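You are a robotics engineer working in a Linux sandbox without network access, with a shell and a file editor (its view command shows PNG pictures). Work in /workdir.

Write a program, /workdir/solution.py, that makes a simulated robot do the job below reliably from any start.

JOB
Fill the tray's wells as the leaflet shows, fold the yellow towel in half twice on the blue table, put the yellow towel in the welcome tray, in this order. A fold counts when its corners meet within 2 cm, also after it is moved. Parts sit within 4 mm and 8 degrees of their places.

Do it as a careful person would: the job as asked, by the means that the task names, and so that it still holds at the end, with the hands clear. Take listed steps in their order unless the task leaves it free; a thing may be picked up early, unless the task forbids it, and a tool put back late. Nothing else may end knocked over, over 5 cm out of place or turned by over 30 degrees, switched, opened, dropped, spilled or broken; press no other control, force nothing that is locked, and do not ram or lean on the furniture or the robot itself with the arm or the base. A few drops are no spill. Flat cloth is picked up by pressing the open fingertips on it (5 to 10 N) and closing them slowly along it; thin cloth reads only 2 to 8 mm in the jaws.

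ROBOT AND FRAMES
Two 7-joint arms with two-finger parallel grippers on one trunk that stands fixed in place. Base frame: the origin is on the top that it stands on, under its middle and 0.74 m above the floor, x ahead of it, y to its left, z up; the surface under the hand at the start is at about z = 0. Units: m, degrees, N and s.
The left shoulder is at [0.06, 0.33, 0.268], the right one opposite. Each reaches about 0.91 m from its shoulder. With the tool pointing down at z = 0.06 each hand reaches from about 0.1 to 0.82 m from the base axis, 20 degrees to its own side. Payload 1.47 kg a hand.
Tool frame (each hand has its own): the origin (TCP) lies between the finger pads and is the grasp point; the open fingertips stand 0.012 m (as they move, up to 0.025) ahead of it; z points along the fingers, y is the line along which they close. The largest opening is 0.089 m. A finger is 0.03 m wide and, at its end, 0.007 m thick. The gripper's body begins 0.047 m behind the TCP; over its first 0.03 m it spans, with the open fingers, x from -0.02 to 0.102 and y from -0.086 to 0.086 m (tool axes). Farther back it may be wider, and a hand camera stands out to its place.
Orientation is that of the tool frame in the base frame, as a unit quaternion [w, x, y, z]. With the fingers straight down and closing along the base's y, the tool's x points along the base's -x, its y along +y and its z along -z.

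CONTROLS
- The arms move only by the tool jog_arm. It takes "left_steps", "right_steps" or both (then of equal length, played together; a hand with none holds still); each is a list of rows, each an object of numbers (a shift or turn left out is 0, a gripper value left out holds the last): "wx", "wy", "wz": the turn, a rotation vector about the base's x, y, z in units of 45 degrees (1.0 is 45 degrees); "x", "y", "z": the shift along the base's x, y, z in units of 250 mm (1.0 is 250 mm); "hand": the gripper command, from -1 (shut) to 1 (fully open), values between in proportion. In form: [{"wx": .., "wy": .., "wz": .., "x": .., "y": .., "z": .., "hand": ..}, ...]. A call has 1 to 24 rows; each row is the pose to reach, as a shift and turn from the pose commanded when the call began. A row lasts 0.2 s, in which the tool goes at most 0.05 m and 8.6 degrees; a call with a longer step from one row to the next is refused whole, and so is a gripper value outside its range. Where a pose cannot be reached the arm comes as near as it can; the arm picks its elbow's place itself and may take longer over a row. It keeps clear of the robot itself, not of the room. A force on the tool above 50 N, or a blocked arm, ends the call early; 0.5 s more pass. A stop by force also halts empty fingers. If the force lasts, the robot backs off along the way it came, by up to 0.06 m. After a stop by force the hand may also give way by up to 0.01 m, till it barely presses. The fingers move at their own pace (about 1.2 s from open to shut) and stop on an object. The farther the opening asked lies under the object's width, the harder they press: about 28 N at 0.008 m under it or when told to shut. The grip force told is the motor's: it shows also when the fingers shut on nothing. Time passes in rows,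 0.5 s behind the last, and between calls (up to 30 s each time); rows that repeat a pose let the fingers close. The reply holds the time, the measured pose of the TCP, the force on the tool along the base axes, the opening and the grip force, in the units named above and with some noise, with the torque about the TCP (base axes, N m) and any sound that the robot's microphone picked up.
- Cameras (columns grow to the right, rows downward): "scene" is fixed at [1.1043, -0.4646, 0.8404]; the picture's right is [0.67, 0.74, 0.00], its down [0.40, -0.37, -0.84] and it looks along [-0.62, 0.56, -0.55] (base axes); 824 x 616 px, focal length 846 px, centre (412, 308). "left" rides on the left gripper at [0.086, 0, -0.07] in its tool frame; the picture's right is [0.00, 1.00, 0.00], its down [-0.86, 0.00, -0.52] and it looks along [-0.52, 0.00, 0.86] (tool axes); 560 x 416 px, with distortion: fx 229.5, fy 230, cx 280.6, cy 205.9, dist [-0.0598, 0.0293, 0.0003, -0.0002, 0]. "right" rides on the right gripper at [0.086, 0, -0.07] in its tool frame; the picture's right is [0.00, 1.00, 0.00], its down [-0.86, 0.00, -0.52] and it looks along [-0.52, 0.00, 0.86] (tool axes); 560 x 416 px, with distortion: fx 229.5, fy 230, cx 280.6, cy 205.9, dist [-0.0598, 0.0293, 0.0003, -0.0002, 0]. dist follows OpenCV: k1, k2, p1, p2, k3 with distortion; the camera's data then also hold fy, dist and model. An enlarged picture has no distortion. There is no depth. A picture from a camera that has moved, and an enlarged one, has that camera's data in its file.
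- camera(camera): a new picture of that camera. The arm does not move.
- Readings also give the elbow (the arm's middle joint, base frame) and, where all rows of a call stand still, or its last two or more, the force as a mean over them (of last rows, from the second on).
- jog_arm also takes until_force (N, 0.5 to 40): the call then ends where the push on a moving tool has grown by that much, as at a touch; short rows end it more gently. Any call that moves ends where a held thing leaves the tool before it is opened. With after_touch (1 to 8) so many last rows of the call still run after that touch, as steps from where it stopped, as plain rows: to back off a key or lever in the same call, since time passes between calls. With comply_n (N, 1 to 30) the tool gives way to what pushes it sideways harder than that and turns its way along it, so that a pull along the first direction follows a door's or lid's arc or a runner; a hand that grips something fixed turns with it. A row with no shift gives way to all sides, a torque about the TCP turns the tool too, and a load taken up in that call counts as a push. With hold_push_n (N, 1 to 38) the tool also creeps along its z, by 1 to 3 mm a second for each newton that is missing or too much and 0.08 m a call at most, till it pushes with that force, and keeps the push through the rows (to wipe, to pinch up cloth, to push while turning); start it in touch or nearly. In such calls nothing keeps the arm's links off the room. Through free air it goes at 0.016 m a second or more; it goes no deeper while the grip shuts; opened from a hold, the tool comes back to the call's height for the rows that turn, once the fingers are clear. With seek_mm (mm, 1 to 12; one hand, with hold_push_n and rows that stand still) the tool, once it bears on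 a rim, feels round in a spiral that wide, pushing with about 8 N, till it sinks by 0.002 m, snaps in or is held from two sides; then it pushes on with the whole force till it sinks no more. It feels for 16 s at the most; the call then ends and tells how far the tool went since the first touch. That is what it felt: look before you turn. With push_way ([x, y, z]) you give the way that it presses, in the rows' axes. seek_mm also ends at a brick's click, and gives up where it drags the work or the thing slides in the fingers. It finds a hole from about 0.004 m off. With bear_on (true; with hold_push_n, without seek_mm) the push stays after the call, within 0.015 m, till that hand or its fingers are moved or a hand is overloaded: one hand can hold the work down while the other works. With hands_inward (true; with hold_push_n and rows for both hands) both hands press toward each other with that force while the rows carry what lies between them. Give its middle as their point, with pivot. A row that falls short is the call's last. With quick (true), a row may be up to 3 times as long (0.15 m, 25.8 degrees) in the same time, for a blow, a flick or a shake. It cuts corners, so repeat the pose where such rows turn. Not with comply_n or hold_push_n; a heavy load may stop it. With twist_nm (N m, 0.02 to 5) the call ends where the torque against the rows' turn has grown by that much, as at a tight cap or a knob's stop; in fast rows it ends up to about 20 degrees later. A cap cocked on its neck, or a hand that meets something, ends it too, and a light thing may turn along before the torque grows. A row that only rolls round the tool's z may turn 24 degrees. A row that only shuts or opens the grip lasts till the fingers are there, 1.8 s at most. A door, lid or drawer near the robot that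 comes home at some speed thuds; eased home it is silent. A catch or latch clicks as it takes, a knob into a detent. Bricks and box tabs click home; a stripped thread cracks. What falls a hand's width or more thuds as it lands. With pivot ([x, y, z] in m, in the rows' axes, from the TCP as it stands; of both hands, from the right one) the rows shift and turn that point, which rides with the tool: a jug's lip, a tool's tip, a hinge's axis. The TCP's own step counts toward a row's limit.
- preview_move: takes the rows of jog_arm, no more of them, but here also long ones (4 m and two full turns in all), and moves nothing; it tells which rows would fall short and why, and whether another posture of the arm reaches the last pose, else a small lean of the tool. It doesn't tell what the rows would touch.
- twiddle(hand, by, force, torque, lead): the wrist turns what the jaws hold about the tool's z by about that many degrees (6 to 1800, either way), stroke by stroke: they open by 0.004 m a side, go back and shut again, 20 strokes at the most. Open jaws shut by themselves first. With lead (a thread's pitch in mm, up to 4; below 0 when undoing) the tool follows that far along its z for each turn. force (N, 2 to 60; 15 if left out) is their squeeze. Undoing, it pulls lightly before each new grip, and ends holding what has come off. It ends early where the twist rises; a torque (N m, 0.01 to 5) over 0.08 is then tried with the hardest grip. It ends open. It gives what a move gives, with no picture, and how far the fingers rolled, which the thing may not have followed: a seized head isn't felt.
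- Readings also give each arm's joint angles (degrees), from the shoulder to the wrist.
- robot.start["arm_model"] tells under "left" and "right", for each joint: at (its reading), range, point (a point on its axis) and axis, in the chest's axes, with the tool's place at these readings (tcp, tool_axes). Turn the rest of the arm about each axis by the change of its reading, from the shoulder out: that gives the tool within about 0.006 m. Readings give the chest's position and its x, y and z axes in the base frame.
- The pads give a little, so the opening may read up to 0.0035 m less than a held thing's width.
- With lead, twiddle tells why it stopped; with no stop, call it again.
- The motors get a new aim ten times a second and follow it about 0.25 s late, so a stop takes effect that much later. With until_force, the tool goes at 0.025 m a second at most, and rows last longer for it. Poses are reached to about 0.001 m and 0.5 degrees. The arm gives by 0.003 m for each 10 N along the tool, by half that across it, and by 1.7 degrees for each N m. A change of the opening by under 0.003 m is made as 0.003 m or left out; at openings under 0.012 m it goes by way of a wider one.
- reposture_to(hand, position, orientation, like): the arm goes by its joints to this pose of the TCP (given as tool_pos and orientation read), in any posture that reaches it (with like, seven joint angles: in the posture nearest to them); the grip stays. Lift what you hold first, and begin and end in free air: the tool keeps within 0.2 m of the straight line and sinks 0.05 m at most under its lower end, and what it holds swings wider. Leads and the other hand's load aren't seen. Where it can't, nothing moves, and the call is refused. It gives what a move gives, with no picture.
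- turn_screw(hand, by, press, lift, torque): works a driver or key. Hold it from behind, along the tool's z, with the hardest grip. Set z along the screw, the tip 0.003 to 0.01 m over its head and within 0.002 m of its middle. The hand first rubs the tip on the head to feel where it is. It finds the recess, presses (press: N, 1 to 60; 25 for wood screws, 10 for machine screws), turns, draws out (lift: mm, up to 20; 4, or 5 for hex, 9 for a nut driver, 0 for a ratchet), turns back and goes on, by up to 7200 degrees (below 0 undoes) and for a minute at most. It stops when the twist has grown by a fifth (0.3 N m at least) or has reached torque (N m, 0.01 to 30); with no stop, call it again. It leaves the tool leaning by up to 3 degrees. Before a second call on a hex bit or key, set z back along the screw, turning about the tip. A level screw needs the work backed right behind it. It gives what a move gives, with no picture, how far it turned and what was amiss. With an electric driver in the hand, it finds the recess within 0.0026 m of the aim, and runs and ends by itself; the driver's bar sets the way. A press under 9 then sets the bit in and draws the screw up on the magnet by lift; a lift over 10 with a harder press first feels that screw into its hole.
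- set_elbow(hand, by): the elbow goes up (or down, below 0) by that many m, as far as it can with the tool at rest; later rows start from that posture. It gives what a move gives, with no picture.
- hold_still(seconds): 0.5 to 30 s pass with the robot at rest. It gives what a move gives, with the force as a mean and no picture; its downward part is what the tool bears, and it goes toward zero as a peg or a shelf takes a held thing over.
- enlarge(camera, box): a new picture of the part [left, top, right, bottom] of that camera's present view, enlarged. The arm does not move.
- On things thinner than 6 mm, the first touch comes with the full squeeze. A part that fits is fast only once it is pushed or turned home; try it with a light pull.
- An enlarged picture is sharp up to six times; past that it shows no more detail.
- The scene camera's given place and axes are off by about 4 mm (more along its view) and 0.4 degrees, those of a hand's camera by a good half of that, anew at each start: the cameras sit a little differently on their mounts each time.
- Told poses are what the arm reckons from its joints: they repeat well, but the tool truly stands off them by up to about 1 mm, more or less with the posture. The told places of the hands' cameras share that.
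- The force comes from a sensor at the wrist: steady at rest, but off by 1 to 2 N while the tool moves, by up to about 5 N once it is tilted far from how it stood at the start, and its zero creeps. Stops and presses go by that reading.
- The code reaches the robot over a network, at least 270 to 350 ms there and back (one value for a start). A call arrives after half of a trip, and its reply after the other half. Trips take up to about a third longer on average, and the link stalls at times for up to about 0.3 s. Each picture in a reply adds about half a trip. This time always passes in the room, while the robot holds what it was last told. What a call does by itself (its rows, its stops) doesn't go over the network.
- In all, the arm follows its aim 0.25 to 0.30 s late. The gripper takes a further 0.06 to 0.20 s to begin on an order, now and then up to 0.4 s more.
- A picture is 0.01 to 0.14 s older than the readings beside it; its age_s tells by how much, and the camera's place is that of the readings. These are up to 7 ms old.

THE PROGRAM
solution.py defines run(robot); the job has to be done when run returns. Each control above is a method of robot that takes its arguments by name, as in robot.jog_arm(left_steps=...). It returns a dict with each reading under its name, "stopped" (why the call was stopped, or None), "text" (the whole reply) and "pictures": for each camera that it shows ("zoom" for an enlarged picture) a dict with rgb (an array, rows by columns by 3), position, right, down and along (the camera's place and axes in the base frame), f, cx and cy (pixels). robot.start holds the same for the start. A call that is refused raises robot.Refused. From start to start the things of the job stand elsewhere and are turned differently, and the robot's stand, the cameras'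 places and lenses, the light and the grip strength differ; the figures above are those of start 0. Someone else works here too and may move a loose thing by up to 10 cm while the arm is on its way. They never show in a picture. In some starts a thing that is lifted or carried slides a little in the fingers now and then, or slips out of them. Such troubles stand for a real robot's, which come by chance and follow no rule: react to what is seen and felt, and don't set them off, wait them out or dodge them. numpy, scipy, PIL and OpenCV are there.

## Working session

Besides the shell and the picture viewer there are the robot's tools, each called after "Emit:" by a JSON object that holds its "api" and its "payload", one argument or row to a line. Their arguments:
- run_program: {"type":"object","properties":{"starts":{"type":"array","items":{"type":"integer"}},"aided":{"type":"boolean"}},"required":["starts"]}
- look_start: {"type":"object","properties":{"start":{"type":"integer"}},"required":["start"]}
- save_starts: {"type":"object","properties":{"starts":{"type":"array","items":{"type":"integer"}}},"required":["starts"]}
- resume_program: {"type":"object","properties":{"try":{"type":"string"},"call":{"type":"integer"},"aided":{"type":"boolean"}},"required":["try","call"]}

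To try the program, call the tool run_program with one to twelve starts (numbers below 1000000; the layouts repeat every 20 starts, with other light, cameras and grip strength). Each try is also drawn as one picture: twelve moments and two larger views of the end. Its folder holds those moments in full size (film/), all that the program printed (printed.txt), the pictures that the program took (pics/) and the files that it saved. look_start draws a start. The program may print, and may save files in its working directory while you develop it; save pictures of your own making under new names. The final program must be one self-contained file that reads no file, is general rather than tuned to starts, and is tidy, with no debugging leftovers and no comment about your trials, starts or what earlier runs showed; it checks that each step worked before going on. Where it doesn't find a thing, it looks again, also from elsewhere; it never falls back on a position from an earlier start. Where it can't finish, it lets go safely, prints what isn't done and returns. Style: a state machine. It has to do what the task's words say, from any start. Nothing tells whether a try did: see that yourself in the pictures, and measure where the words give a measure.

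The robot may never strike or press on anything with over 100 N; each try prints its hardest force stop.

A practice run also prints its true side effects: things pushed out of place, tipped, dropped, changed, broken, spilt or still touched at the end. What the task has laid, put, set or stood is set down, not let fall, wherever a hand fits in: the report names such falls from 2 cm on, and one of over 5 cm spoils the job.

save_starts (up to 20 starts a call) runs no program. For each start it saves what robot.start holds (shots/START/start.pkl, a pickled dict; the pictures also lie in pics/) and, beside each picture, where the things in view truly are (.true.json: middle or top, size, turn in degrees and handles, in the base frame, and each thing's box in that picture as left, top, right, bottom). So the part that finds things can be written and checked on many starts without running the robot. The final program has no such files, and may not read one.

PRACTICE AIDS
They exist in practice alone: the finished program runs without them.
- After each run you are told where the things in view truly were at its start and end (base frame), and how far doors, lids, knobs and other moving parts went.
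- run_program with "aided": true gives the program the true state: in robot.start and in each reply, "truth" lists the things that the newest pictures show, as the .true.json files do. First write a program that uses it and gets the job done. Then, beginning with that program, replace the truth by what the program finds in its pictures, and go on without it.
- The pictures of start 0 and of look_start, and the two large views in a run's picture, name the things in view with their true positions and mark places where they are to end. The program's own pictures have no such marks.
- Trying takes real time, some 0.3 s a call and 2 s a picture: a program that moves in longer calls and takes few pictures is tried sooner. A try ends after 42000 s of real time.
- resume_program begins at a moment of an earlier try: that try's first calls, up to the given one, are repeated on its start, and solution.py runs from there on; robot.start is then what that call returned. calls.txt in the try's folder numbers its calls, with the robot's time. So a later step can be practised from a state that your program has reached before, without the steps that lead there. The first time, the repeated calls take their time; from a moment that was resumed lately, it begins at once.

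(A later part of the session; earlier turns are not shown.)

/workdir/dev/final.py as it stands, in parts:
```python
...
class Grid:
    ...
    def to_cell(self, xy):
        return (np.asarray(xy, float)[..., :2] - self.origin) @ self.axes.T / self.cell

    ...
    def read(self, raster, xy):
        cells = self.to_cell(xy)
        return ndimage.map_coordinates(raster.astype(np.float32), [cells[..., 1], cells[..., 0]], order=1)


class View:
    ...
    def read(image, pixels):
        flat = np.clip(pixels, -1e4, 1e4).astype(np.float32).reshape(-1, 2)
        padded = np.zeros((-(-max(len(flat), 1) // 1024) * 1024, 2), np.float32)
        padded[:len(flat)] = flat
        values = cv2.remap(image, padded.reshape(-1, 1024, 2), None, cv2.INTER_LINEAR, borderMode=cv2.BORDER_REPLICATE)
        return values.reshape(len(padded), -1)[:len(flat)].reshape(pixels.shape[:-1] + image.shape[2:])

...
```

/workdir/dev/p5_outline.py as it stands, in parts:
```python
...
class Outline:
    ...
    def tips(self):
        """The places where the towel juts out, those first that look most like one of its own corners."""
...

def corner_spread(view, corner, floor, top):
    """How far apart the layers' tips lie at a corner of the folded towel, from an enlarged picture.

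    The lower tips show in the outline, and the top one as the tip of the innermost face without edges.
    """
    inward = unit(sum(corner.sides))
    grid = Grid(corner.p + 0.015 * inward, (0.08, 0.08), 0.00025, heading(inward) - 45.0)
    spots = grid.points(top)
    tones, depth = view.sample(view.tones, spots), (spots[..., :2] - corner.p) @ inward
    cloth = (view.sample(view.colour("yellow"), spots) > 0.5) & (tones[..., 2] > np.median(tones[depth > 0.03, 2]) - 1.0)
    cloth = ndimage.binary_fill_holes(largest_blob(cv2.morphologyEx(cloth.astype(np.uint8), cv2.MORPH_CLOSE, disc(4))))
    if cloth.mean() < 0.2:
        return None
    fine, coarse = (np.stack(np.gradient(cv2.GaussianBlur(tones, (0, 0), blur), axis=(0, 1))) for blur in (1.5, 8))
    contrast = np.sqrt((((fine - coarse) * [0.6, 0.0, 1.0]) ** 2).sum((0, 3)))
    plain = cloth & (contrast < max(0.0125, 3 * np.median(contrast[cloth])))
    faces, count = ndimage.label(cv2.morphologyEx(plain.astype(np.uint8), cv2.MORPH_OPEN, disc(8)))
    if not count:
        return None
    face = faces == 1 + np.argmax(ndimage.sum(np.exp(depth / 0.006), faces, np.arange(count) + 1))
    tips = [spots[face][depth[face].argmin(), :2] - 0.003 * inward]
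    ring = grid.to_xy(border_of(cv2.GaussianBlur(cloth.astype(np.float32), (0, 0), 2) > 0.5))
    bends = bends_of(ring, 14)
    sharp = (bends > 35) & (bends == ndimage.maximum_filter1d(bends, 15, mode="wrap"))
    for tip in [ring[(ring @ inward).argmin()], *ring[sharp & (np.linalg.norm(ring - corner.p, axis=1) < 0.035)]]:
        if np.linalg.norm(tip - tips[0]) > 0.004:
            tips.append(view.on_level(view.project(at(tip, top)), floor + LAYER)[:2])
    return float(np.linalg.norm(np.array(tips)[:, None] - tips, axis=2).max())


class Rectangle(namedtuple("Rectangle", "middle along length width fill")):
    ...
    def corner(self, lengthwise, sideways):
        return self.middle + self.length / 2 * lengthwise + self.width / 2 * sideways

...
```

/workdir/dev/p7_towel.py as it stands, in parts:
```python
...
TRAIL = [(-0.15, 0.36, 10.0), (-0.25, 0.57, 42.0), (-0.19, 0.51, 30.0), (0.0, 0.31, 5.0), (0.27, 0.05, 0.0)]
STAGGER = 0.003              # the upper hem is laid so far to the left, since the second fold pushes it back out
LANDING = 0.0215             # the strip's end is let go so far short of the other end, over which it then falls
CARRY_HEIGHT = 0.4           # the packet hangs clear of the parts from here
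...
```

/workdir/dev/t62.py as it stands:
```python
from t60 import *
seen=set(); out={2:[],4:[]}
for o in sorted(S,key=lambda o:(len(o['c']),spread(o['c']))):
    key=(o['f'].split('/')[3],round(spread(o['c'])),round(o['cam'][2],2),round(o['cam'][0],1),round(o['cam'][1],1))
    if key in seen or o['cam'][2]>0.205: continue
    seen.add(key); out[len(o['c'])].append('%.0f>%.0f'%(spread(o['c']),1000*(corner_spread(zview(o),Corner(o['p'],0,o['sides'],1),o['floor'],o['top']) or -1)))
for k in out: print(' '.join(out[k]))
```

```bash
cd /workdir/dev; cp p*.py bak/; python3 - <<'EOF'
s=open('p5_outline.py').read()
s=s.replace('''def corner_spread(view''','''def has_two_edges(slopes, cell):
    """Whether a raster's slopes round this cell run in two directions, as they do at a tip."""
    column, row = cell.round().astype(int)
    strong, weak = np.linalg.svd(slopes[:, max(row - 8, 0):row + 9, max(column - 8, 0):column + 9].reshape(2, -1), compute_uv=False)
    return weak > 0.3 * strong


def corner_spread(view''')
s=s.replace('''    for tip in [ring[(ring @ inward).argmin()], *ring[sharp & (np.linalg.norm(ring - corner.p, axis=1) < 0.035)]]:
        if np.linalg.norm(tip - tips[0]) > 0.004:
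''','''    sharp = [tip for tip in ring[sharp] if np.linalg.norm(tip - corner.p) < 0.035 and has_two_edges(fine, grid.to_cell(tip))]
    for tip in [ring[(ring @ inward).argmin()], *sharp]:
        if np.linalg.norm(tip - tips[0]) > 0.004:
''')
open('p5_outline.py','w').write(s)
s=open('p7_towel.py').read()
s=s.replace('STAGGER = 0.003  ','STAGGER = 0.006  ').replace('LANDING = 0.0215','LANDING = 0.0245')
open('p7_towel.py','w').write(s)
EOF
python3 t66.py 056; python3 t62.py; grep -n "^STAGGER\|^LANDING" p7_towel.py; grep -v "preview_move\| camera " /workdir/runs/056_start43/log.txt | cut -c1-220 | sed -n 1,260p
```

```text
4>4 4>4 4>2 4>5 5>4 5>5 6>5 6>6 6>5 7>6 7>6 7>-1000 7>7 8>6 8>7 8>8 8>-1000 9>6 9>7 9>9 9>9 9>10 9>7 9>9 10>10 10>10 10>10 10>11 10>10 10>10 11>10 11>11 11>11 11>11 11>12 12>12 12>11 12>13 13>13 14>15 14>14 14>14 14>14 14>13 15>14 16>16 17>16 18>16 18>16 21>21 25>11 31>31 36>21
7>6 7>9 8>9 8>8 8>9 8>10 8>9 8>8 9>8 9>10 9>8 9>10 9>11 9>11 9>11 9>9 9>9 10>9 10>11 10>11 10>12 10>11 10>6 10>6 10>12 10>10 11>11 11>11 11>11 11>14 12>11 13>13 13>13 13>14 13>11 13>12 14>16 16>16 18>15 18>20 19>19 19>21 19>18 19>20 20>20 20>24 20>11 20>15 22>22 24>23 24>24 25>26 25>24 26>27 26>9 30>30 30>30 31>30 31>31 31>32 31>28 37>36 51>48
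122:STAGGER = 0.006              # the upper hem is laid so far to the left, since the second fold pushes it back out
123:LANDING = 0.0245             # the strip's end is let go so far short of the other end, over which it then falls
# SURVEY 0
3 t=6/19 jog_arm {'left_steps': 24, 'right_steps': 24}  |l [0.4281, 0.578, 0.318] o=0.0888 F=[-0.3, -0.1, -0.4] |r [0.4273, -0.1164, 0.3188] o=0.0888 F=[0.1, 0.1, 0.0]
4 t=8/23 jog_arm {'left_steps': 1, 'right_steps': 1}  |l [0.4303, 0.5804, 0.3201] o=0.0888 F=[-0.2, 0.0, 0.0] |r [0.4302, -0.1194, 0.3205] o=0.0888 F=[0.2, -0.1, 0.1]
9 t=12/39 jog_arm {'left_steps': 12, 'right_steps': 12}  |l [0.4298, 0.2195, 0.3198] o=0.0888 F=[-0.3, 0.3, 0.3] |r [0.3291, -0.6206, 0.3198] o=0.0888 F=[-0.2, -0.1, 0.2]
# CHOOSE 10
# TAKE 10
11 t=20/71 reposture_to {'hand': 'left'}  |l [0.4586, 0.144, 0.2601] o=0.0888 F=[-0.1, 0.2, 0.3]
13 t=23/80 jog_arm {'left_steps': 8}  |l [0.2015, 0.0764, 0.1397] o=0.0781 F=[0.0, 0.5, 0.0]
15 t=25/86 jog_arm {'left_steps': 1}  |l [0.2003, 0.0747, 0.125] o=0.0781 F=[-0.1, 0.3, 0.2]
16 t=28/97 jog_arm {'left_steps': 2, 'until_force': 6}  |l [0.2005, 0.0755, 0.0622] o=0.0781 F=[-0.4, 0.1, 0.4]
17 t=30/105 jog_arm {'left_steps': 1}  |l [0.2005, 0.0757, 0.0623] o=0.0557 F=[-0.3, 0.6, 0.2]
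18 t=33/116 jog_arm {'left_steps': 8}  |l [0.1999, 0.0752, 0.1772] o=0.0557 F=[0.0, 0.1, -1.2]
# SEAT 18
19 t=35/128 jog_arm {'left_steps': 7}  |l [0.4593, 0.1441, 0.26] o=0.0557 F=[-0.8, 0.3, -1.0]
20 t=38/144 reposture_to {'hand': 'left'}  |l [0.371, 0.6409, 0.2595] o=0.0557 F=[-0.3, 0.2, -1.1]
22 t=41/156 jog_arm {'left_steps': 5}  |l [0.242, 0.5561, 0.1834] o=0.0547 F=[-0.7, 0.4, -0.8]
24 t=44/172 jog_arm {'left_steps': 4}  |l [0.2429, 0.5565, 0.1082] o=0.0547 F=[-0.5, 0.6, -1.1]
26 t=46/180 jog_arm {'left_steps': 1}  |l [0.2426, 0.5578, 0.1035] o=0.0541 F=[-0.5, 0.4, -0.8]
27 t=48/193 jog_arm {'left_steps': 2, 'until_force': 3}  |l [0.2425, 0.5575, 0.0685] o=0.0541 F=[-0.1, 0.3, -0.7] stopped in row 2 (left hand): the force on the tool changed by as much as was asked; the commanded pose no
28 t=50/200 jog_arm {'left_steps': 1}  |l [0.2425, 0.5576, 0.0687] o=0.0675 F=[-0.3, 0.1, 0.0]
29 t=51/205 jog_arm {'left_steps': 3}  |l [0.2425, 0.5571, 0.1402] o=0.0675 F=[-0.1, 0.4, 0.0]
# CHOOSE 30
# TAKE 30
32 t=56/221 jog_arm {'left_steps': 15}  |l [0.4626, 0.0317, 0.1399] o=0.0528 F=[-0.3, 0.5, -0.2]
34 t=58/228 jog_arm {'left_steps': 1}  |l [0.4604, 0.0305, 0.1254] o=0.0528 F=[-0.2, 0.6, -0.1]
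35 t=62/237 jog_arm {'left_steps': 2, 'until_force': 6}  |l [0.4615, 0.0316, 0.0533] o=0.0528 F=[-0.4, 0.3, 0.1]
36 t=64/245 jog_arm {'left_steps': 1}  |l [0.4614, 0.0315, 0.0533] o=0.0301 F=[-0.1, 0.2, 0.0]
37 t=66/255 jog_arm {'left_steps': 8}  |l [0.4611, 0.0311, 0.1695] o=0.0301 F=[-0.2, 0.1, -0.7]
# SEAT 37
39 t=68/264 jog_arm {'left_steps': 15}  |l [0.4106, 0.1786, 0.17] o=0.0248 F=[-0.3, 0.2, -0.1] heard: thud stopped in row 4 (left hand): the held thing left the tool; the commanded pose is now the measured one
# RECOVER 39
40 t=70/269 hold_still {'seconds': 0.5} 
41 t=71/273 jog_arm {'left_steps': 1}  |l [0.4107, 0.1785, 0.1697] o=0.0528 F=[-0.4, 0.2, 0.1]
42 t=72/277 jog_arm {'left_steps': 1}  |l [0.4109, 0.1782, 0.19] o=0.0528 F=[-0.2, 0.3, -0.5]
# CHOOSE 42
# SEARCH 42
44 t=74/283 jog_arm {'left_steps': 3}  |l [0.4099, 0.1791, 0.2796] o=0.0528 F=[-0.3, 0.5, -0.1]
47 t=78/295 jog_arm {'left_steps': 5}  |l [0.4806, 0.0928, 0.1998] o=0.0528 F=[-0.3, 0.5, 0.0]
# CHOOSE 48
# TAKE 48
50 t=82/311 jog_arm {'left_steps': 6}  |l [0.4396, 0.09, 0.1401] o=0.0528 F=[-1.0, 0.3, -0.3]
52 t=84/317 jog_arm {'left_steps': 1}  |l [0.4414, 0.089, 0.125] o=0.0528 F=[-0.3, 0.2, -0.3]
53 t=88/328 jog_arm {'left_steps': 2, 'until_force': 6}  |l [0.4408, 0.0888, 0.0542] o=0.0528 F=[-0.1, 0.5, -0.1]
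54 t=90/337 jog_arm {'left_steps': 1}  |l [0.4408, 0.0889, 0.0552] o=0.0301 F=[-1.0, 0.8, 2.6]
55 t=93/348 jog_arm {'left_steps': 8}  |l [0.4401, 0.0894, 0.1686] o=0.0301 F=[-0.2, 0.3, -0.7]
# SEAT 55
57 t=97/370 jog_arm {'left_steps': 13}  |l [0.2987, 0.5951, 0.1756] o=0.0301 F=[-0.3, 0.5, -0.6]
59 t=100/384 jog_arm {'left_steps': 3}  |l [0.2967, 0.5963, 0.104] o=0.0301 F=[-0.2, 0.7, -0.6]
61 t=102/394 jog_arm {'left_steps': 1}  |l [0.2981, 0.5973, 0.0983] o=0.0301 F=[-0.6, 0.4, -0.6]
62 t=105/405 jog_arm {'left_steps': 2, 'until_force': 3}  |l [0.2979, 0.5956, 0.0635] o=0.0301 F=[-0.4, 0.7, 0.7] stopped in row 2 (left hand): the force on the tool changed by as much as was asked; the commanded pose no
63 t=106/411 jog_arm {'left_steps': 1}  |l [0.2979, 0.5956, 0.0634] o=0.0432 F=[-0.3, 0.4, -0.1]
64 t=109/420 jog_arm {'left_steps': 4}  |l [0.2976, 0.5953, 0.1395] o=0.0432 F=[-0.7, 0.3, -0.3]
# CHOOSE 65
# CHOOSE 65
# SEARCH 65
67 t=112/430 jog_arm {'left_steps': 5}  |l [0.4301, 0.5798, 0.3202] o=0.0432 F=[-0.5, 0.4, -0.3]
69 t=117/443 jog_arm {'right_steps': 14}  |r [0.2804, -0.0807, 0.3201] o=0.0888 F=[0.6, 0.1, 0.4]
71 t=121/456 jog_arm {'right_steps': 5}  |r [0.4583, -0.143, 0.3198] o=0.0888 F=[0.4, 0.4, 0.3]
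72 t=123/462 reposture_to {'hand': 'right'}  |r [0.4583, -0.1442, 0.2602] o=0.0888 F=[0.1, 0.2, 0.2]
74 t=126/470 jog_arm {'right_steps': 8}  |r [0.1995, -0.2182, 0.1996] o=0.0888 F=[0.2, 0.2, 0.3]
# CHOOSE 75
# TAKE 75
76 t=131/490 jog_arm {'right_steps': 7}  |r [0.4595, -0.1434, 0.2606] o=0.0888 F=[0.1, 0.0, 0.3]
77 t=135/502 reposture_to {'hand': 'right'}  |r [0.3714, -0.6406, 0.3197] o=0.0888 F=[-0.2, 0.0, 0.0]
79 t=137/508 jog_arm {'right_steps': 3}  |r [0.33, -0.6201, 0.3195] o=0.0888 F=[-0.1, 0.4, -0.3]
# RECOVER 79
80 t=138/512 hold_still {'seconds': 0.5} 
# CHOOSE 80
# TAKE 80
82 t=148/541 jog_arm {'left_steps': 22}  |l [0.1867, -0.2561, 0.1436] o=0.0499 F=[-0.7, 1.2, 0.0]
84 t=150/549 jog_arm {'left_steps': 1}  |l [0.1843, -0.2564, 0.1295] o=0.0499 F=[-1.4, 0.8, -0.3]
85 t=154/559 jog_arm {'left_steps': 2, 'until_force': 6}  |l [0.1856, -0.2566, 0.0555] o=0.0499 F=[-1.4, 1.2, -0.2]
86 t=156/567 jog_arm {'left_steps': 1}  |l [0.1854, -0.2566, 0.0557] o=0.028 F=[-1.0, 0.9, 0.0]
87 t=158/576 jog_arm {'left_steps': 8}  |l [0.1853, -0.2565, 0.1722] o=0.028 F=[-1.2, 0.5, -0.6]
# SET_DOWN 87
89 t=162/590 jog_arm {'left_steps': 7}  |l [0.3303, 0.0087, 0.1705] o=0.028 F=[-0.7, 1.0, -0.5]
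91 t=165/602 jog_arm {'left_steps': 5}  |l [0.3305, 0.0111, 0.0802] o=0.028 F=[-1.2, 0.8, -0.6]
92 t=167/612 jog_arm {'left_steps': 1, 'until_force': 3}  |l [0.3295, 0.0104, 0.0558] o=0.028 F=[-1.6, 1.0, 0.7] stopped in row 1 (left hand): the force on the tool changed by as much as was asked; the commanded pose now
93 t=168/618 jog_arm {'left_steps': 1}  |l [0.3303, 0.0111, 0.0558] o=0.0499 F=[-1.5, 0.6, 0.0]
94 t=170/623 jog_arm {'left_steps': 4}  |l [0.3303, 0.011, 0.1442] o=0.0499 F=[-1.7, 1.0, -0.5]
# CHOOSE 94
# TAKE 94
95 t=173/632 jog_arm {'left_steps': 5}  |l [0.458, 0.1437, 0.2592] o=0.0499 F=[-1.6, 1.0, 0.0]
96 t=175/638 reposture_to {'hand': 'left'}  |l [0.4585, 0.1433, 0.2599] o=0.0499 F=[-0.5, 0.4, 0.0]
98 t=178/649 jog_arm {'left_steps': 6}  |l [0.3301, 0.0105, 0.1397] o=0.0499 F=[-0.6, 0.3, 0.1]
100 t=180/655 jog_arm {'left_steps': 1}  |l [0.3302, 0.0101, 0.125] o=0.0499 F=[-0.7, 0.2, -0.1]
101 t=184/666 jog_arm {'left_steps': 2, 'until_force': 6}  |l [0.3297, 0.0096, 0.056] o=0.0499 F=[-0.4, 0.0, -0.1]
102 t=186/673 jog_arm {'left_steps': 1}  |l [0.3297, 0.0097, 0.0561] o=0.0285 F=[-0.4, 0.1, 0.0]
103 t=188/683 jog_arm {'left_steps': 8}  |l [0.3306, 0.0099, 0.1716] o=0.0285 F=[0.1, 0.4, -0.4]
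# SEAT 103
105 t=194/704 jog_arm {'left_steps': 15}  |l [0.3409, 0.625, 0.177] o=0.028 F=[-0.3, 0.2, -0.5]
107 t=197/717 jog_arm {'left_steps': 4}  |l [0.3393, 0.6265, 0.1021] o=0.028 F=[-0.4, 0.3, -0.8]
109 t=198/726 jog_arm {'left_steps': 1}  |l [0.3415, 0.6269, 0.097] o=0.028 F=[-0.3, 0.3, -0.7]
110 t=201/738 jog_arm {'left_steps': 2, 'until_force': 3}  |l [0.3408, 0.6262, 0.0624] o=0.028 F=[-0.3, 0.4, 0.7] stopped in row 2 (left hand): the force on the tool changed by as much as was asked; the commanded pose no
111 t=203/743 jog_arm {'left_steps': 1}  |l [0.3408, 0.6262, 0.0623] o=0.04 F=[-0.3, 0.5, -0.1]
112 t=204/748 jog_arm {'left_steps': 4}  |l [0.34, 0.626, 0.1405] o=0.04 F=[-0.1, 0.4, -0.1]
# CHOOSE 113
# TAKE 113
115 t=210/768 jog_arm {'left_steps': 21}  |l [0.1773, -0.1477, 0.1394] o=0.048 F=[-0.3, 0.6, -0.5]
117 t=212/774 jog_arm {'left_steps': 1}  |l [0.1746, -0.1493, 0.1252] o=0.048 F=[-0.2, 0.3, 0.0]
118 t=216/782 jog_arm {'left_steps': 2, 'until_force': 6}  |l [0.1749, -0.1485, 0.0599] o=0.048 F=[0.1, 0.3, -0.1]
119 t=218/790 jog_arm {'left_steps': 1}  |l [0.1751, -0.1486, 0.06] o=0.0256 F=[-0.2, 0.2, 0.0]
120 t=220/800 jog_arm {'left_steps': 8}  |l [0.1752, -0.1486, 0.1751] o=0.0256 F=[-0.2, 0.1, -0.7]
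# SEAT 120
122 t=222/808 jog_arm {'left_steps': 22}  |l [0.371, -0.0414, 0.1759] o=0.0192 F=[-0.6, -0.1, -0.3] heard: thud stopped in row 6 (left hand): the held thing left the tool; the commanded pose is now the measured one
# RECOVER 122
123 t=224/812 hold_still {'seconds': 0.5} 
124 t=225/817 jog_arm {'left_steps': 1}  |l [0.371, -0.0414, 0.1759] o=0.0483 F=[-0.6, 0.1, -0.1]
125 t=226/819 jog_arm {'left_steps': 1}  |l [0.3713, -0.0414, 0.1959] o=0.0483 F=[-0.4, 0.3, -0.3]
# CHOOSE 125
# SEARCH 125
127 t=231/831 jog_arm {'left_steps': 15}  |l [0.4294, 0.5811, 0.3208] o=0.0483 F=[-0.6, 0.3, -0.1]
129 t=235/843 jog_arm {'right_steps': 14}  |r [0.3714, -0.0409, 0.2799] o=0.0888 F=[0.1, 0.0, -0.1]
132 t=238/854 jog_arm {'right_steps': 4}  |r [0.2792, -0.0805, 0.3209] o=0.0888 F=[0.8, 0.0, 0.4]
135 t=242/867 jog_arm {'right_steps': 5}  |r [0.4318, -0.1507, 0.3199] o=0.0888 F=[0.8, 0.0, 0.2]
138 t=246/880 jog_arm {'right_steps': 8}  |r [0.3278, -0.449, 0.1991] o=0.0888 F=[0.4, -0.1, 0.0]
141 t=250/896 jog_arm {'right_steps': 8}  |r [0.3302, -0.6196, 0.3204] o=0.0888 F=[0.2, 0.4, -0.2]
143 t=254/908 jog_arm {'left_steps': 13}  |l [0.2787, 0.0796, 0.3202] o=0.0483 F=[-0.5, 0.4, 0.0]
146 t=257/921 jog_arm {'left_steps': 5}  |l [0.431, 0.1007, 0.3196] o=0.0483 F=[-0.7, 0.2, -0.1]
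149 t=262/939 jog_arm {'left_steps': 11}  |l [0.4301, 0.5783, 0.3198] o=0.0483 F=[-0.5, 0.0, -0.4]
151 t=268/955 jog_arm {'right_steps': 19}  |r [0.2961, 0.0038, 0.2007] o=0.0888 F=[0.0, 0.4, 0.7]
# CHOOSE 152
# TAKE 152
154 t=274/979 jog_arm {'right_steps': 19}  |r [0.3289, -0.6209, 0.3196] o=0.0888 F=[-0.3, 0.4, 0.2]
156 t=279/995 jog_arm {'left_steps': 16}  |l [0.2964, -0.0299, 0.1423] o=0.0483 F=[-0.3, 0.5, 0.0]
158 t=283/1010 jog_arm {'left_steps': 1}  |l [0.2966, -0.0325, 0.1292] o=0.0483 F=[-0.4, 0.3, -0.1]
159 t=288/1026 jog_arm {'left_steps': 3, 'until_force': 6}  |l [0.2957, -0.0327, 0.0303] o=0.0483 F=[-0.4, 0.2, 0.2]
160 t=290/1035 jog_arm {'left_steps': 1}  |l [0.2957, -0.0327, 0.0305] o=0.0259 F=[-0.6, 0.4, 0.4]
161 t=292/1046 jog_arm {'left_steps': 8}  |l [0.2948, -0.0336, 0.1456] o=0.0259 F=[-0.3, 0.4, -0.8]
# SET_DOWN 161
163 t=297/1066 jog_arm {'left_steps': 16}  |l [0.3469, 0.0044, 0.1649] o=0.0259 F=[-1.6, 0.4, -0.6]
165 t=300/1079 jog_arm {'left_steps': 5}  |l [0.3486, 0.0037, 0.0746] o=0.0259 F=[-1.6, 0.1, -0.5]
166 t=302/1089 jog_arm {'left_steps': 1, 'until_force': 3}  |l [0.3481, 0.0039, 0.0498] o=0.0259 F=[-1.6, 0.5, 0.5] stopped in row 1 (left hand): the force on the tool changed by as much as was asked; the commanded pose 
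167 t=303/1093 jog_arm {'left_steps': 1}  |l [0.3481, 0.0039, 0.0498] o=0.0477 F=[-1.5, 0.3, 0.0]
168 t=305/1099 jog_arm {'left_steps': 4}  |l [0.348, 0.0036, 0.1435] o=0.0477 F=[-1.7, 0.3, -0.4]
# CHOOSE 168
# TAKE 168
170 t=308/1107 jog_arm {'left_steps': 8}  |l [0.3296, 0.01, 0.1402] o=0.0477 F=[-0.4, -0.1, -0.3]
172 t=310/1113 jog_arm {'left_steps': 1}  |l [0.3319, 0.0094, 0.1247] o=0.0477 F=[-0.4, 0.0, -0.1]
173 t=313/1124 jog_arm {'left_steps': 2, 'until_force': 6}  |l [0.3318, 0.009, 0.0597] o=0.0477 F=[-0.5, 0.0, 0.0]
174 t=315/1133 jog_arm {'left_steps': 1}  |l [0.3317, 0.009, 0.0597] o=0.0256 F=[-0.6, -0.1, -0.2]
175 t=318/1144 jog_arm {'left_steps': 9}  |l [0.3306, 0.0091, 0.1694] o=0.0192 F=[-0.1, -0.1, -0.4] stopped in row 9 (left hand): the held thing left the tool; the commanded pose is now the measured one
# RECOVER 175
176 t=319/1148 hold_still {'seconds': 0.5} 
177 t=321/1153 jog_arm {'left_steps': 1}  |l [0.3308, 0.0089, 0.1694] o=0.0483 F=[-0.2, 0.1, -0.2]
178 t=322/1157 jog_arm {'left_steps': 1}  |l [0.3302, 0.01, 0.189] o=0.0483 F=[-0.6, 0.0, -0.1]
# CHOOSE 178
# SEARCH 178
180 t=324/1162 jog_arm {'left_steps': 3}  |l [0.3311, 0.0093, 0.2798] o=0.0483 F=[-0.4, -0.2, -0.4]
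183 t=330/1182 jog_arm {'left_steps': 14}  |l [0.4298, 0.5795, 0.3204] o=0.0483 F=[-0.4, 0.1, 0.2]
185 t=335/1197 jog_arm {'right_steps': 18}  |r [0.3068, -0.0167, 0.1996] o=0.0888 F=[0.3, 0.6, 0.3]
# CHOOSE 186
# TAKE 186
188 t=341/1218 jog_arm {'right_steps': 18}  |r [0.3305, -0.6204, 0.3201] o=0.0888 F=[-0.2, 0.7, 0.4]
190 t=346/1230 jog_arm {'left_steps': 17}  |l [0.3037, -0.0605, 0.1425] o=0.0483 F=[-0.9, -0.7, -0.7]
192 t=350/1242 jog_arm {'left_steps': 1}  |l [0.3051, -0.0593, 0.1287] o=0.0483 F=[-0.9, -0.7, -0.8]
193 t=354/1257 jog_arm {'left_steps': 3, 'until_force': 6}  |l [0.3043, -0.0596, 0.0299] o=0.0483 F=[-1.0, -0.5, -0.4]
194 t=357/1264 jog_arm {'left_steps': 1}  |l [0.3043, -0.0595, 0.0302] o=0.0256 F=[-0.9, -0.6, -0.4]
195 t=359/1272 jog_arm {'left_steps': 8}  |l [0.3043, -0.0606, 0.1193] o=0.0192 F=[-0.4, -0.3, -0.6] stopped in row 7 (left hand): the held thing left the tool; the commanded pose is now the measured one
# RECOVER 195
196 t=360/1275 hold_still {'seconds': 0.5} 
197 t=362/1279 jog_arm {'left_steps': 1}  |l [0.3043, -0.0607, 0.1189] o=0.048 F=[-0.7, -0.6, -0.5]
198 t=363/1281 jog_arm {'left_steps': 1}  |l [0.304, -0.0601, 0.1439] o=0.048 F=[-0.8, -0.7, -0.7]
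# CHOOSE 198
# SEARCH 198
200 t=368/1295 jog_arm {'left_steps': 17}  |l [0.4311, 0.5791, 0.3194] o=0.048 F=[-0.4, 0.1, -0.2]
202 t=373/1306 jog_arm {'right_steps': 15}  |r [0.3189, -0.0123, 0.2799] o=0.0888 F=[-0.1, 0.4, 0.3]
205 t=376/1318 jog_arm {'right_steps': 4}  |r [0.2806, -0.0809, 0.3207] o=0.0888 F=[0.7, 0.3, 0.5]
208 t=382/1335 jog_arm {'right_steps': 14}  |r [0.3287, -0.6205, 0.3193] o=0.0888 F=[-0.4, 0.4, 0.0]
210 t=387/1348 jog_arm {'left_steps': 13}  |l [0.2795, 0.0808, 0.3197] o=0.048 F=[-0.8, 0.5, 0.0]
213 t=391/1362 jog_arm {'left_steps': 5}  |l [0.4293, 0.0996, 0.3204] o=0.048 F=[-0.3, 0.5, -0.1]
216 t=396/1379 jog_arm {'left_steps': 11}  |l [0.4296, 0.5808, 0.3204] o=0.048 F=[0.0, 0.1, 0.2]
218 t=401/1392 jog_arm {'right_steps': 18}  |r [0.3052, -0.0128, 0.2004] o=0.0888 F=[0.3, 0.5, 0.0]
# CHOOSE 219
# TAKE 219
221 t=408/1415 jog_arm {'right_steps': 18}  |r [0.3301, -0.6199, 0.3199] o=0.0888 F=[-0.2, 0.4, 0.0]
223 t=412/1428 jog_arm {'left_steps': 17}  |l [0.3022, -0.0554, 0.1431] o=0.048 F=[-0.3, -0.4, -0.4]
225 t=415/1440 jog_arm {'left_steps': 1}  |l [0.3027, -0.0585, 0.1284] o=0.048 F=[-0.8, -0.4, -0.4]
226 t=420/1455 jog_arm {'left_steps': 3, 'until_force': 6}  |l [0.3019, -0.0562, 0.03] o=0.048 F=[-0.5, -0.3, -0.2]
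227 t=422/1464 jog_arm {'left_steps': 1}  |l [0.3018, -0.0562, 0.0302] o=0.0259 F=[-0.6, 0.0, 0.0]
228 t=426/1480 jog_arm {'left_steps': 8}  |l [0.3035, -0.0577, 0.1448] o=0.0259 F=[-0.6, -0.6, -1.0]
# SET_DOWN 228
230 t=429/1491 jog_arm {'left_steps': 17}  |l [0.333, -0.0197, 0.1572] o=0.0192 F=[-0.8, 0.1, 0.0] heard: thud stopped in row 11 (left hand): the held thing left the tool; the commanded pose is now the measured one
# RECOVER 230
231 t=430/1495 hold_still {'seconds': 0.5} 
232 t=432/1500 jog_arm {'left_steps': 1}  |l [0.3331, -0.0196, 0.1571] o=0.0483 F=[-1.3, 0.0, -0.1]
233 t=433/1503 jog_arm {'left_steps': 1}  |l [0.3332, -0.0193, 0.1769] o=0.0483 F=[-0.8, 0.5, 0.2]
# CHOOSE 233
# SEARCH 233
235 t=436/1513 jog_arm {'left_steps': 10}  |l [0.335, 0.0074, 0.2803] o=0.0483 F=[-0.3, 0.3, 0.0]
238 t=440/1525 jog_arm {'left_steps': 4}  |l [0.2798, 0.0802, 0.32] o=0.0483 F=[-0.7, 0.2, -0.2]
240 t=444/1539 jog_arm {'left_steps': 5}  |l [0.4588, 0.1429, 0.3204] o=0.0483 F=[-0.8, 0.4, 0.0]
241 t=446/1545 reposture_to {'hand': 'left'}  |l [0.4588, 0.1436, 0.2602] o=0.0483 F=[0.0, 0.5, 0.2]
243 t=450/1558 jog_arm {'left_steps': 11}  |l [0.1089, 0.1055, 0.1994] o=0.0483 F=[-0.4, 0.4, 0.0]
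# CHOOSE 244
# CHOOSE 244
# SEARCH 244
246 t=454/1572 jog_arm {'left_steps': 4}  |l [0.1085, 0.1703, 0.2804] o=0.0483 F=[-0.3, 0.6, 0.0]
249 t=457/1583 jog_arm {'left_steps': 4}  |l [0.1085, 0.1047, 0.2004] o=0.0483 F=[-0.7, 0.9, 0.1]
# CHOOSE 250
# CHOOSE 250
# SEARCH 250
252 t=461/1596 jog_arm {'left_steps': 4}  |l [0.1088, 0.1701, 0.2802] o=0.0483 F=[-0.4, 0.2, -0.1]
255 t=465/1608 jog_arm {'left_steps': 4}  |l [0.1084, 0.1061, 0.1991] o=0.0483 F=[-0.3, 0.5, 0.1]
# CHOOSE 256
# CHOOSE 256
# SEARCH 256
258 t=469/1621 jog_arm {'left_steps': 4}  |l [0.1081, 0.1695, 0.2806] o=0.0483 F=[-0.5, 0.4, -0.1]
261 t=472/1631 jog_arm {'left_steps': 4}  |l [0.109, 0.106, 0.2001] o=0.0483 F=[-0.4, 0.8, -0.3]
# CHOOSE 262
# CHOOSE 262
263 t=475/1643 jog_arm {'left_steps': 1}  |l [0.109, 0.106, 0.1999] o=0.0685 F=[-0.4, 0.4, 0.0]
264 t=476/1645 jog_arm {'left_steps': 1}  |l [0.1089, 0.106, 0.1999] o=0.0685 F=[-0.4, 0.6, -0.1]
265 t=478/1648 jog_arm {'right_steps': 1}  |r [0.3302, -0.6197, 0.3199] o=0.0888 F=[0.0, 0.2, -0.1]
266 t=479/1650 jog_arm {'right_steps': 1}  |r [0.3303, -0.6197, 0.3199] o=0.0888 F=[0.1, 0.3, -0.1]
```

View /workdir/view/a.jpg

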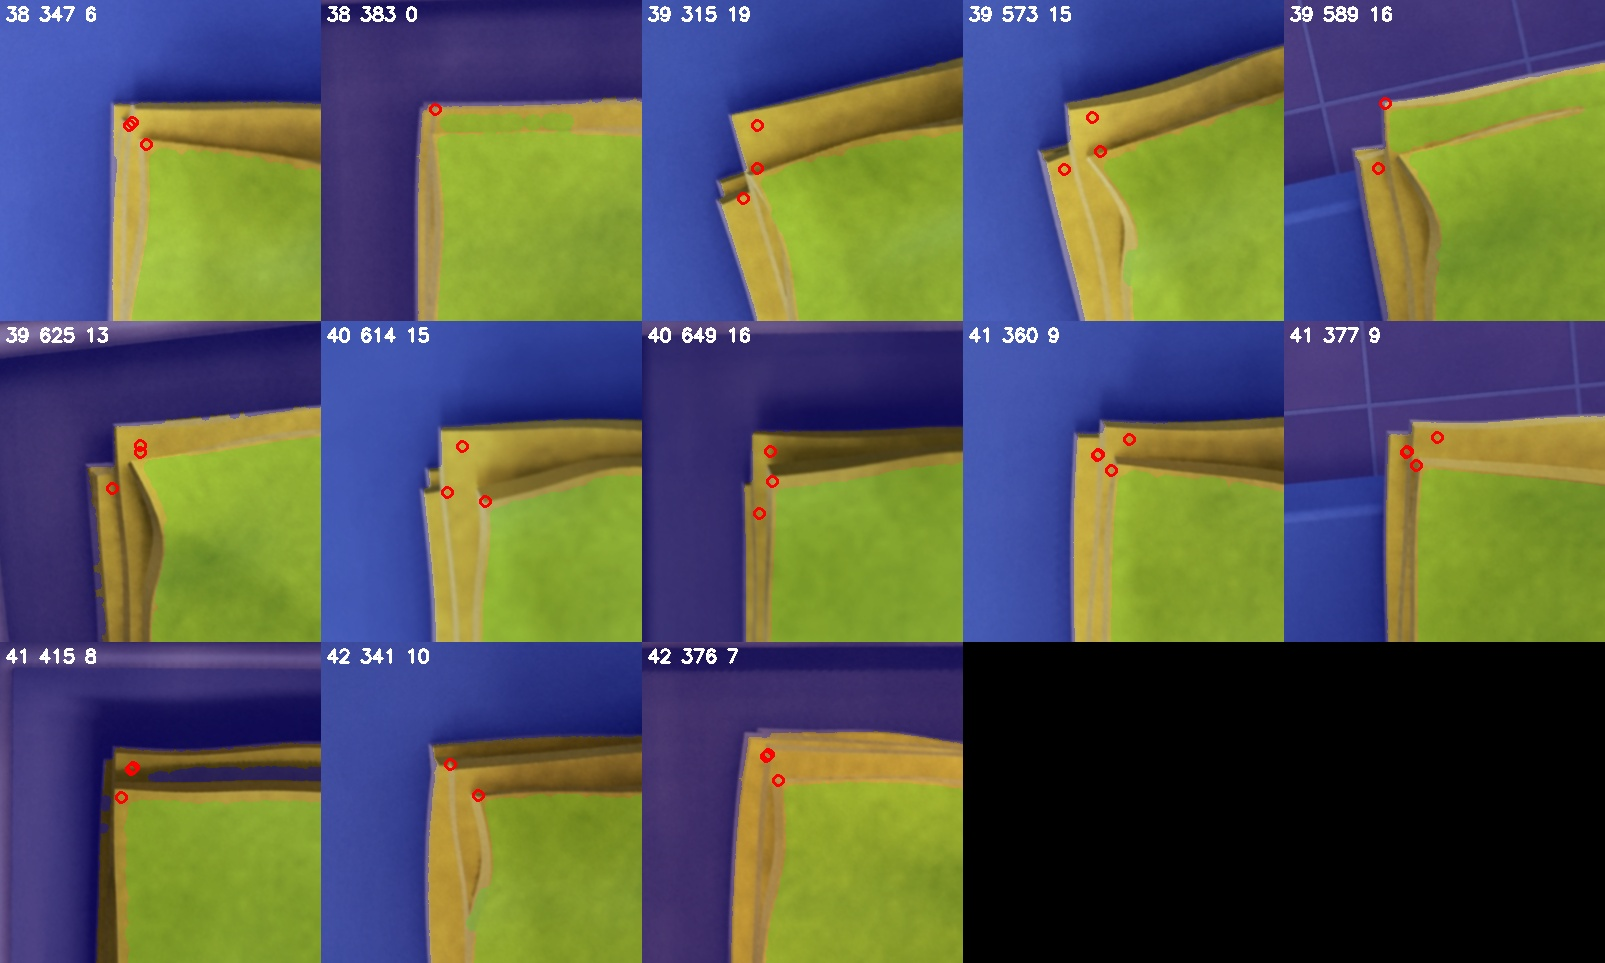

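```bash
cd /workdir/dev; cat mock.py; cat t45.py | head -50; grep -l lying.pkl *.py; cat /workdir/runs/056_start43/printed.txt; ls /workdir/runs/056_start43/ /workdir/runs/056_start43/film
```

```text
"""kinematic mock robot with synthetic pictures of a flat rectangle"""
from t31 import *
class Mock:
    class Refused(Exception): pass
    def __init__(s,n):
        s.start=pickle.load(open(f'/workdir/shots/{n}/start.pkl','rb')); s.state={k:v for k,v in s.start.items() if k!='pictures'}
        s.b=Body(s); s.q={h:s.b.joints(h) for h in HANDS}; s.o=dict.fromkeys(HANDS,0.089); s.rect=None; s.tray=tray_of(n); s.log=[]; s.minz=[]; s.held=0.006; s.sync()
    def pose(s,h):
        _,_,p,R=s.b.arms[h].forward(s.q[h][None]); return Pose(p[0],R[0])
    def sync(s,stopped=None):
        for h in HANDS:
            P=s.pose(h); x,y,z,w=Rotation.from_matrix(P.R).as_quat()
            s.state={**s.state,h+'_tool_pos':P.p.tolist(),h+'_orientation':[w,x,y,z],h+'_joint angles':s.q[h].tolist(),h+'_opening':max(s.o[h],s.held),'stopped':stopped,'text':'','pictures':{}}
        return s.state
    def jog_arm(s,**k):
        stopped=None
        for h in HANDS:
            rows=k.get(h+'_steps')
            if not rows: continue
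            if len(rows)>24: raise s.Refused('rows')
            P=last=s.pose(h)
            for r in rows:
                T=Pose(P.p+0.25*np.array([r.get(c,0) for c in 'xyz']),turn(45*np.array([r.get('w'+c,0) for c in 'xyz']))@P.R)
                if np.linalg.norm(T.p-last.p)>0.05 or np.linalg.norm(turn_between(T.R,last.R))>8.6: raise s.Refused('step')
                last=T
                if 'until_force' in k and (T.p[2]<0.03 or T.p[1]*SIDE[h]>0.2 and T.p[2]>0.3): stopped='as was asked'; break
                s.q[h]=s.b.arms[h].solve(s.q[h][None],T,3)[0][0]
                if 'hand' in r: s.o[h]=(r['hand']+1)/2*0.089
        s.log.append('j'); return s.sync(stopped)
    def preview_move(s,**k): return {'text':'ok'}
    def hold_still(s,**k): return s.sync()
    def reposture_to(s,hand,position,orientation,like):
        q=np.linspace(s.q[hand],like,17); s.minz.append(round(float(s.b.arms[hand].forward(q)[2][:,2].min()),2)); s.q[hand]=np.array(like); s.log.append('R'); return s.sync()
    def camera(s,camera):
        pic=dict(s.start['pictures'][camera]); P=s.pose(camera); A=np.array([[0,1,0],[-0.857,0,-0.515],[-0.515,0,0.857]])@P.R.T
        pic.update(position=placed(P,CAMERA_IN_TOOL),right=A[0],down=A[1],along=A[2]); v=View(pic)
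        px=np.stack(np.meshgrid(np.arange(560),np.arange(416)),-1); im=np.zeros((416,560,3),np.uint8); im[:]=(108,131,151)
        w=v.on_level(px,0.024); l=(w-s.tray.p)@s.tray.R; im[(np.abs(l[...,:2])<TRAY_HALF).all(-1)]=(150,110,65)
        if s.rect:
            pose,half,z=s.rect; l=(v.on_level(px,z)-pose.p)@pose.R; im[(np.abs(l[...,:2])<half).all(-1)]=(220,190,60)
        return {**s.sync(),'pictures':{camera:{**pic,'rgb':im}}}
    def enlarge(s,camera,box):
        pic=s.camera(camera)['pictures'][camera]; l,t,r,b=box; k=3
        return {'pictures':{'zoom':{**pic,'rgb':cv2.resize(pic['rgb'][t:b,l:r],None,fx=k,fy=k),'f':pic['f']*k,'fy':pic['fy']*k,'cx':(pic['cx']-l)*k,'cy':(pic['cy']-t)*k}},'text':''}
def mock(n):
    m=Mock(n); job=Job(m,m.start); job.body.state=m.state; job.scene.tray=m.tray; job.scene.seated=list(PARTS); job.stage=job.towel
    for h in HANDS: job.scene.mounts[h]=np.zeros(6)
    return m,job
from mock import *
import sys,io,contextlib
import p7_towel
for n in (eval(sys.argv[2]) if len(sys.argv)>2 else range(20)):
    m,job=mock(n); T=job.towel; c=T.centre; out=[]
    m.rect=(standing([0.375,c,0],90),np.array([0.25,0.078]),0.006); st=State.CHECK_STRIP; buf=io.StringIO()
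    with contextlib.redirect_stdout(buf):
      for k in range(12):
        m.log=[]; nxt=job.step(st); out.append(st.name[:2]+st.name[6:8]+':'+''.join(m.log).replace('j',''))
        if st is State.SECOND_FOLD and nxt is State.CHECK_PACKET: m.rect=(standing([0.375,c+0.125,0],90),np.array([0.129,0.082]),0.012)
        if st is State.SLIDE and nxt is State.CHECK_PACKET: m.rect=(standing(at(T.packet.middle,0),0),np.array([0.129,0.082]),0.012)
        if st is State.STOW and nxt is State.CHECK_STOWED: m.rect=(standing(at(T.packet.middle,0),heading(T.packet.along)),np.array([0.129,0.082]),0.018)
        if nxt is State.CHECK_WELLS: nxt=State.VIEW_TOWEL
        st=nxt
        if st in(State.DONE,State.DRAW_OUT,State.RECOVER) or out[-1].startswith('LI'): break
    print(n,(m.tray.p[:2]*100).round().astype(int),round(heading(m.tray.R[:,0])),' '.join(out[1:]),st.name,m.minz,[l for l in buf.getvalue().split('\n') if l[:4].isupper() or 'not' in l])
t17.py
t24.py
SEAT: stopped in row 4 (left hand): the held thing left the tool
TAKE: the left arm has no safe way there
SEAT: stopped in row 6 (left hand): the held thing left the tool
TAKE: stopped in row 9 (left hand): the held thing left the tool
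TAKE: stopped in row 7 (left hand): the held thing left the tool
SET_DOWN: stopped in row 11 (left hand): the held thing left the tool
Stopped, since the lotion could not be put into its well. Not done: the lotion is not in its well; the soap is not in its well; the towel is not folded twice; the towel is not in the tray.
/workdir/runs/056_start43/:
calls.txt
film
film.png
log.txt
pics
printed.txt
solution.py

/workdir/runs/056_start43/film:
00_0s.png
01_28s.png
02_56s.png
03_78s.png
04_100s.png
05_131s.png
06_156s.png
07_197s.png
08_248s.png
09_313s.png
10_388s.png
11_479s.png
```

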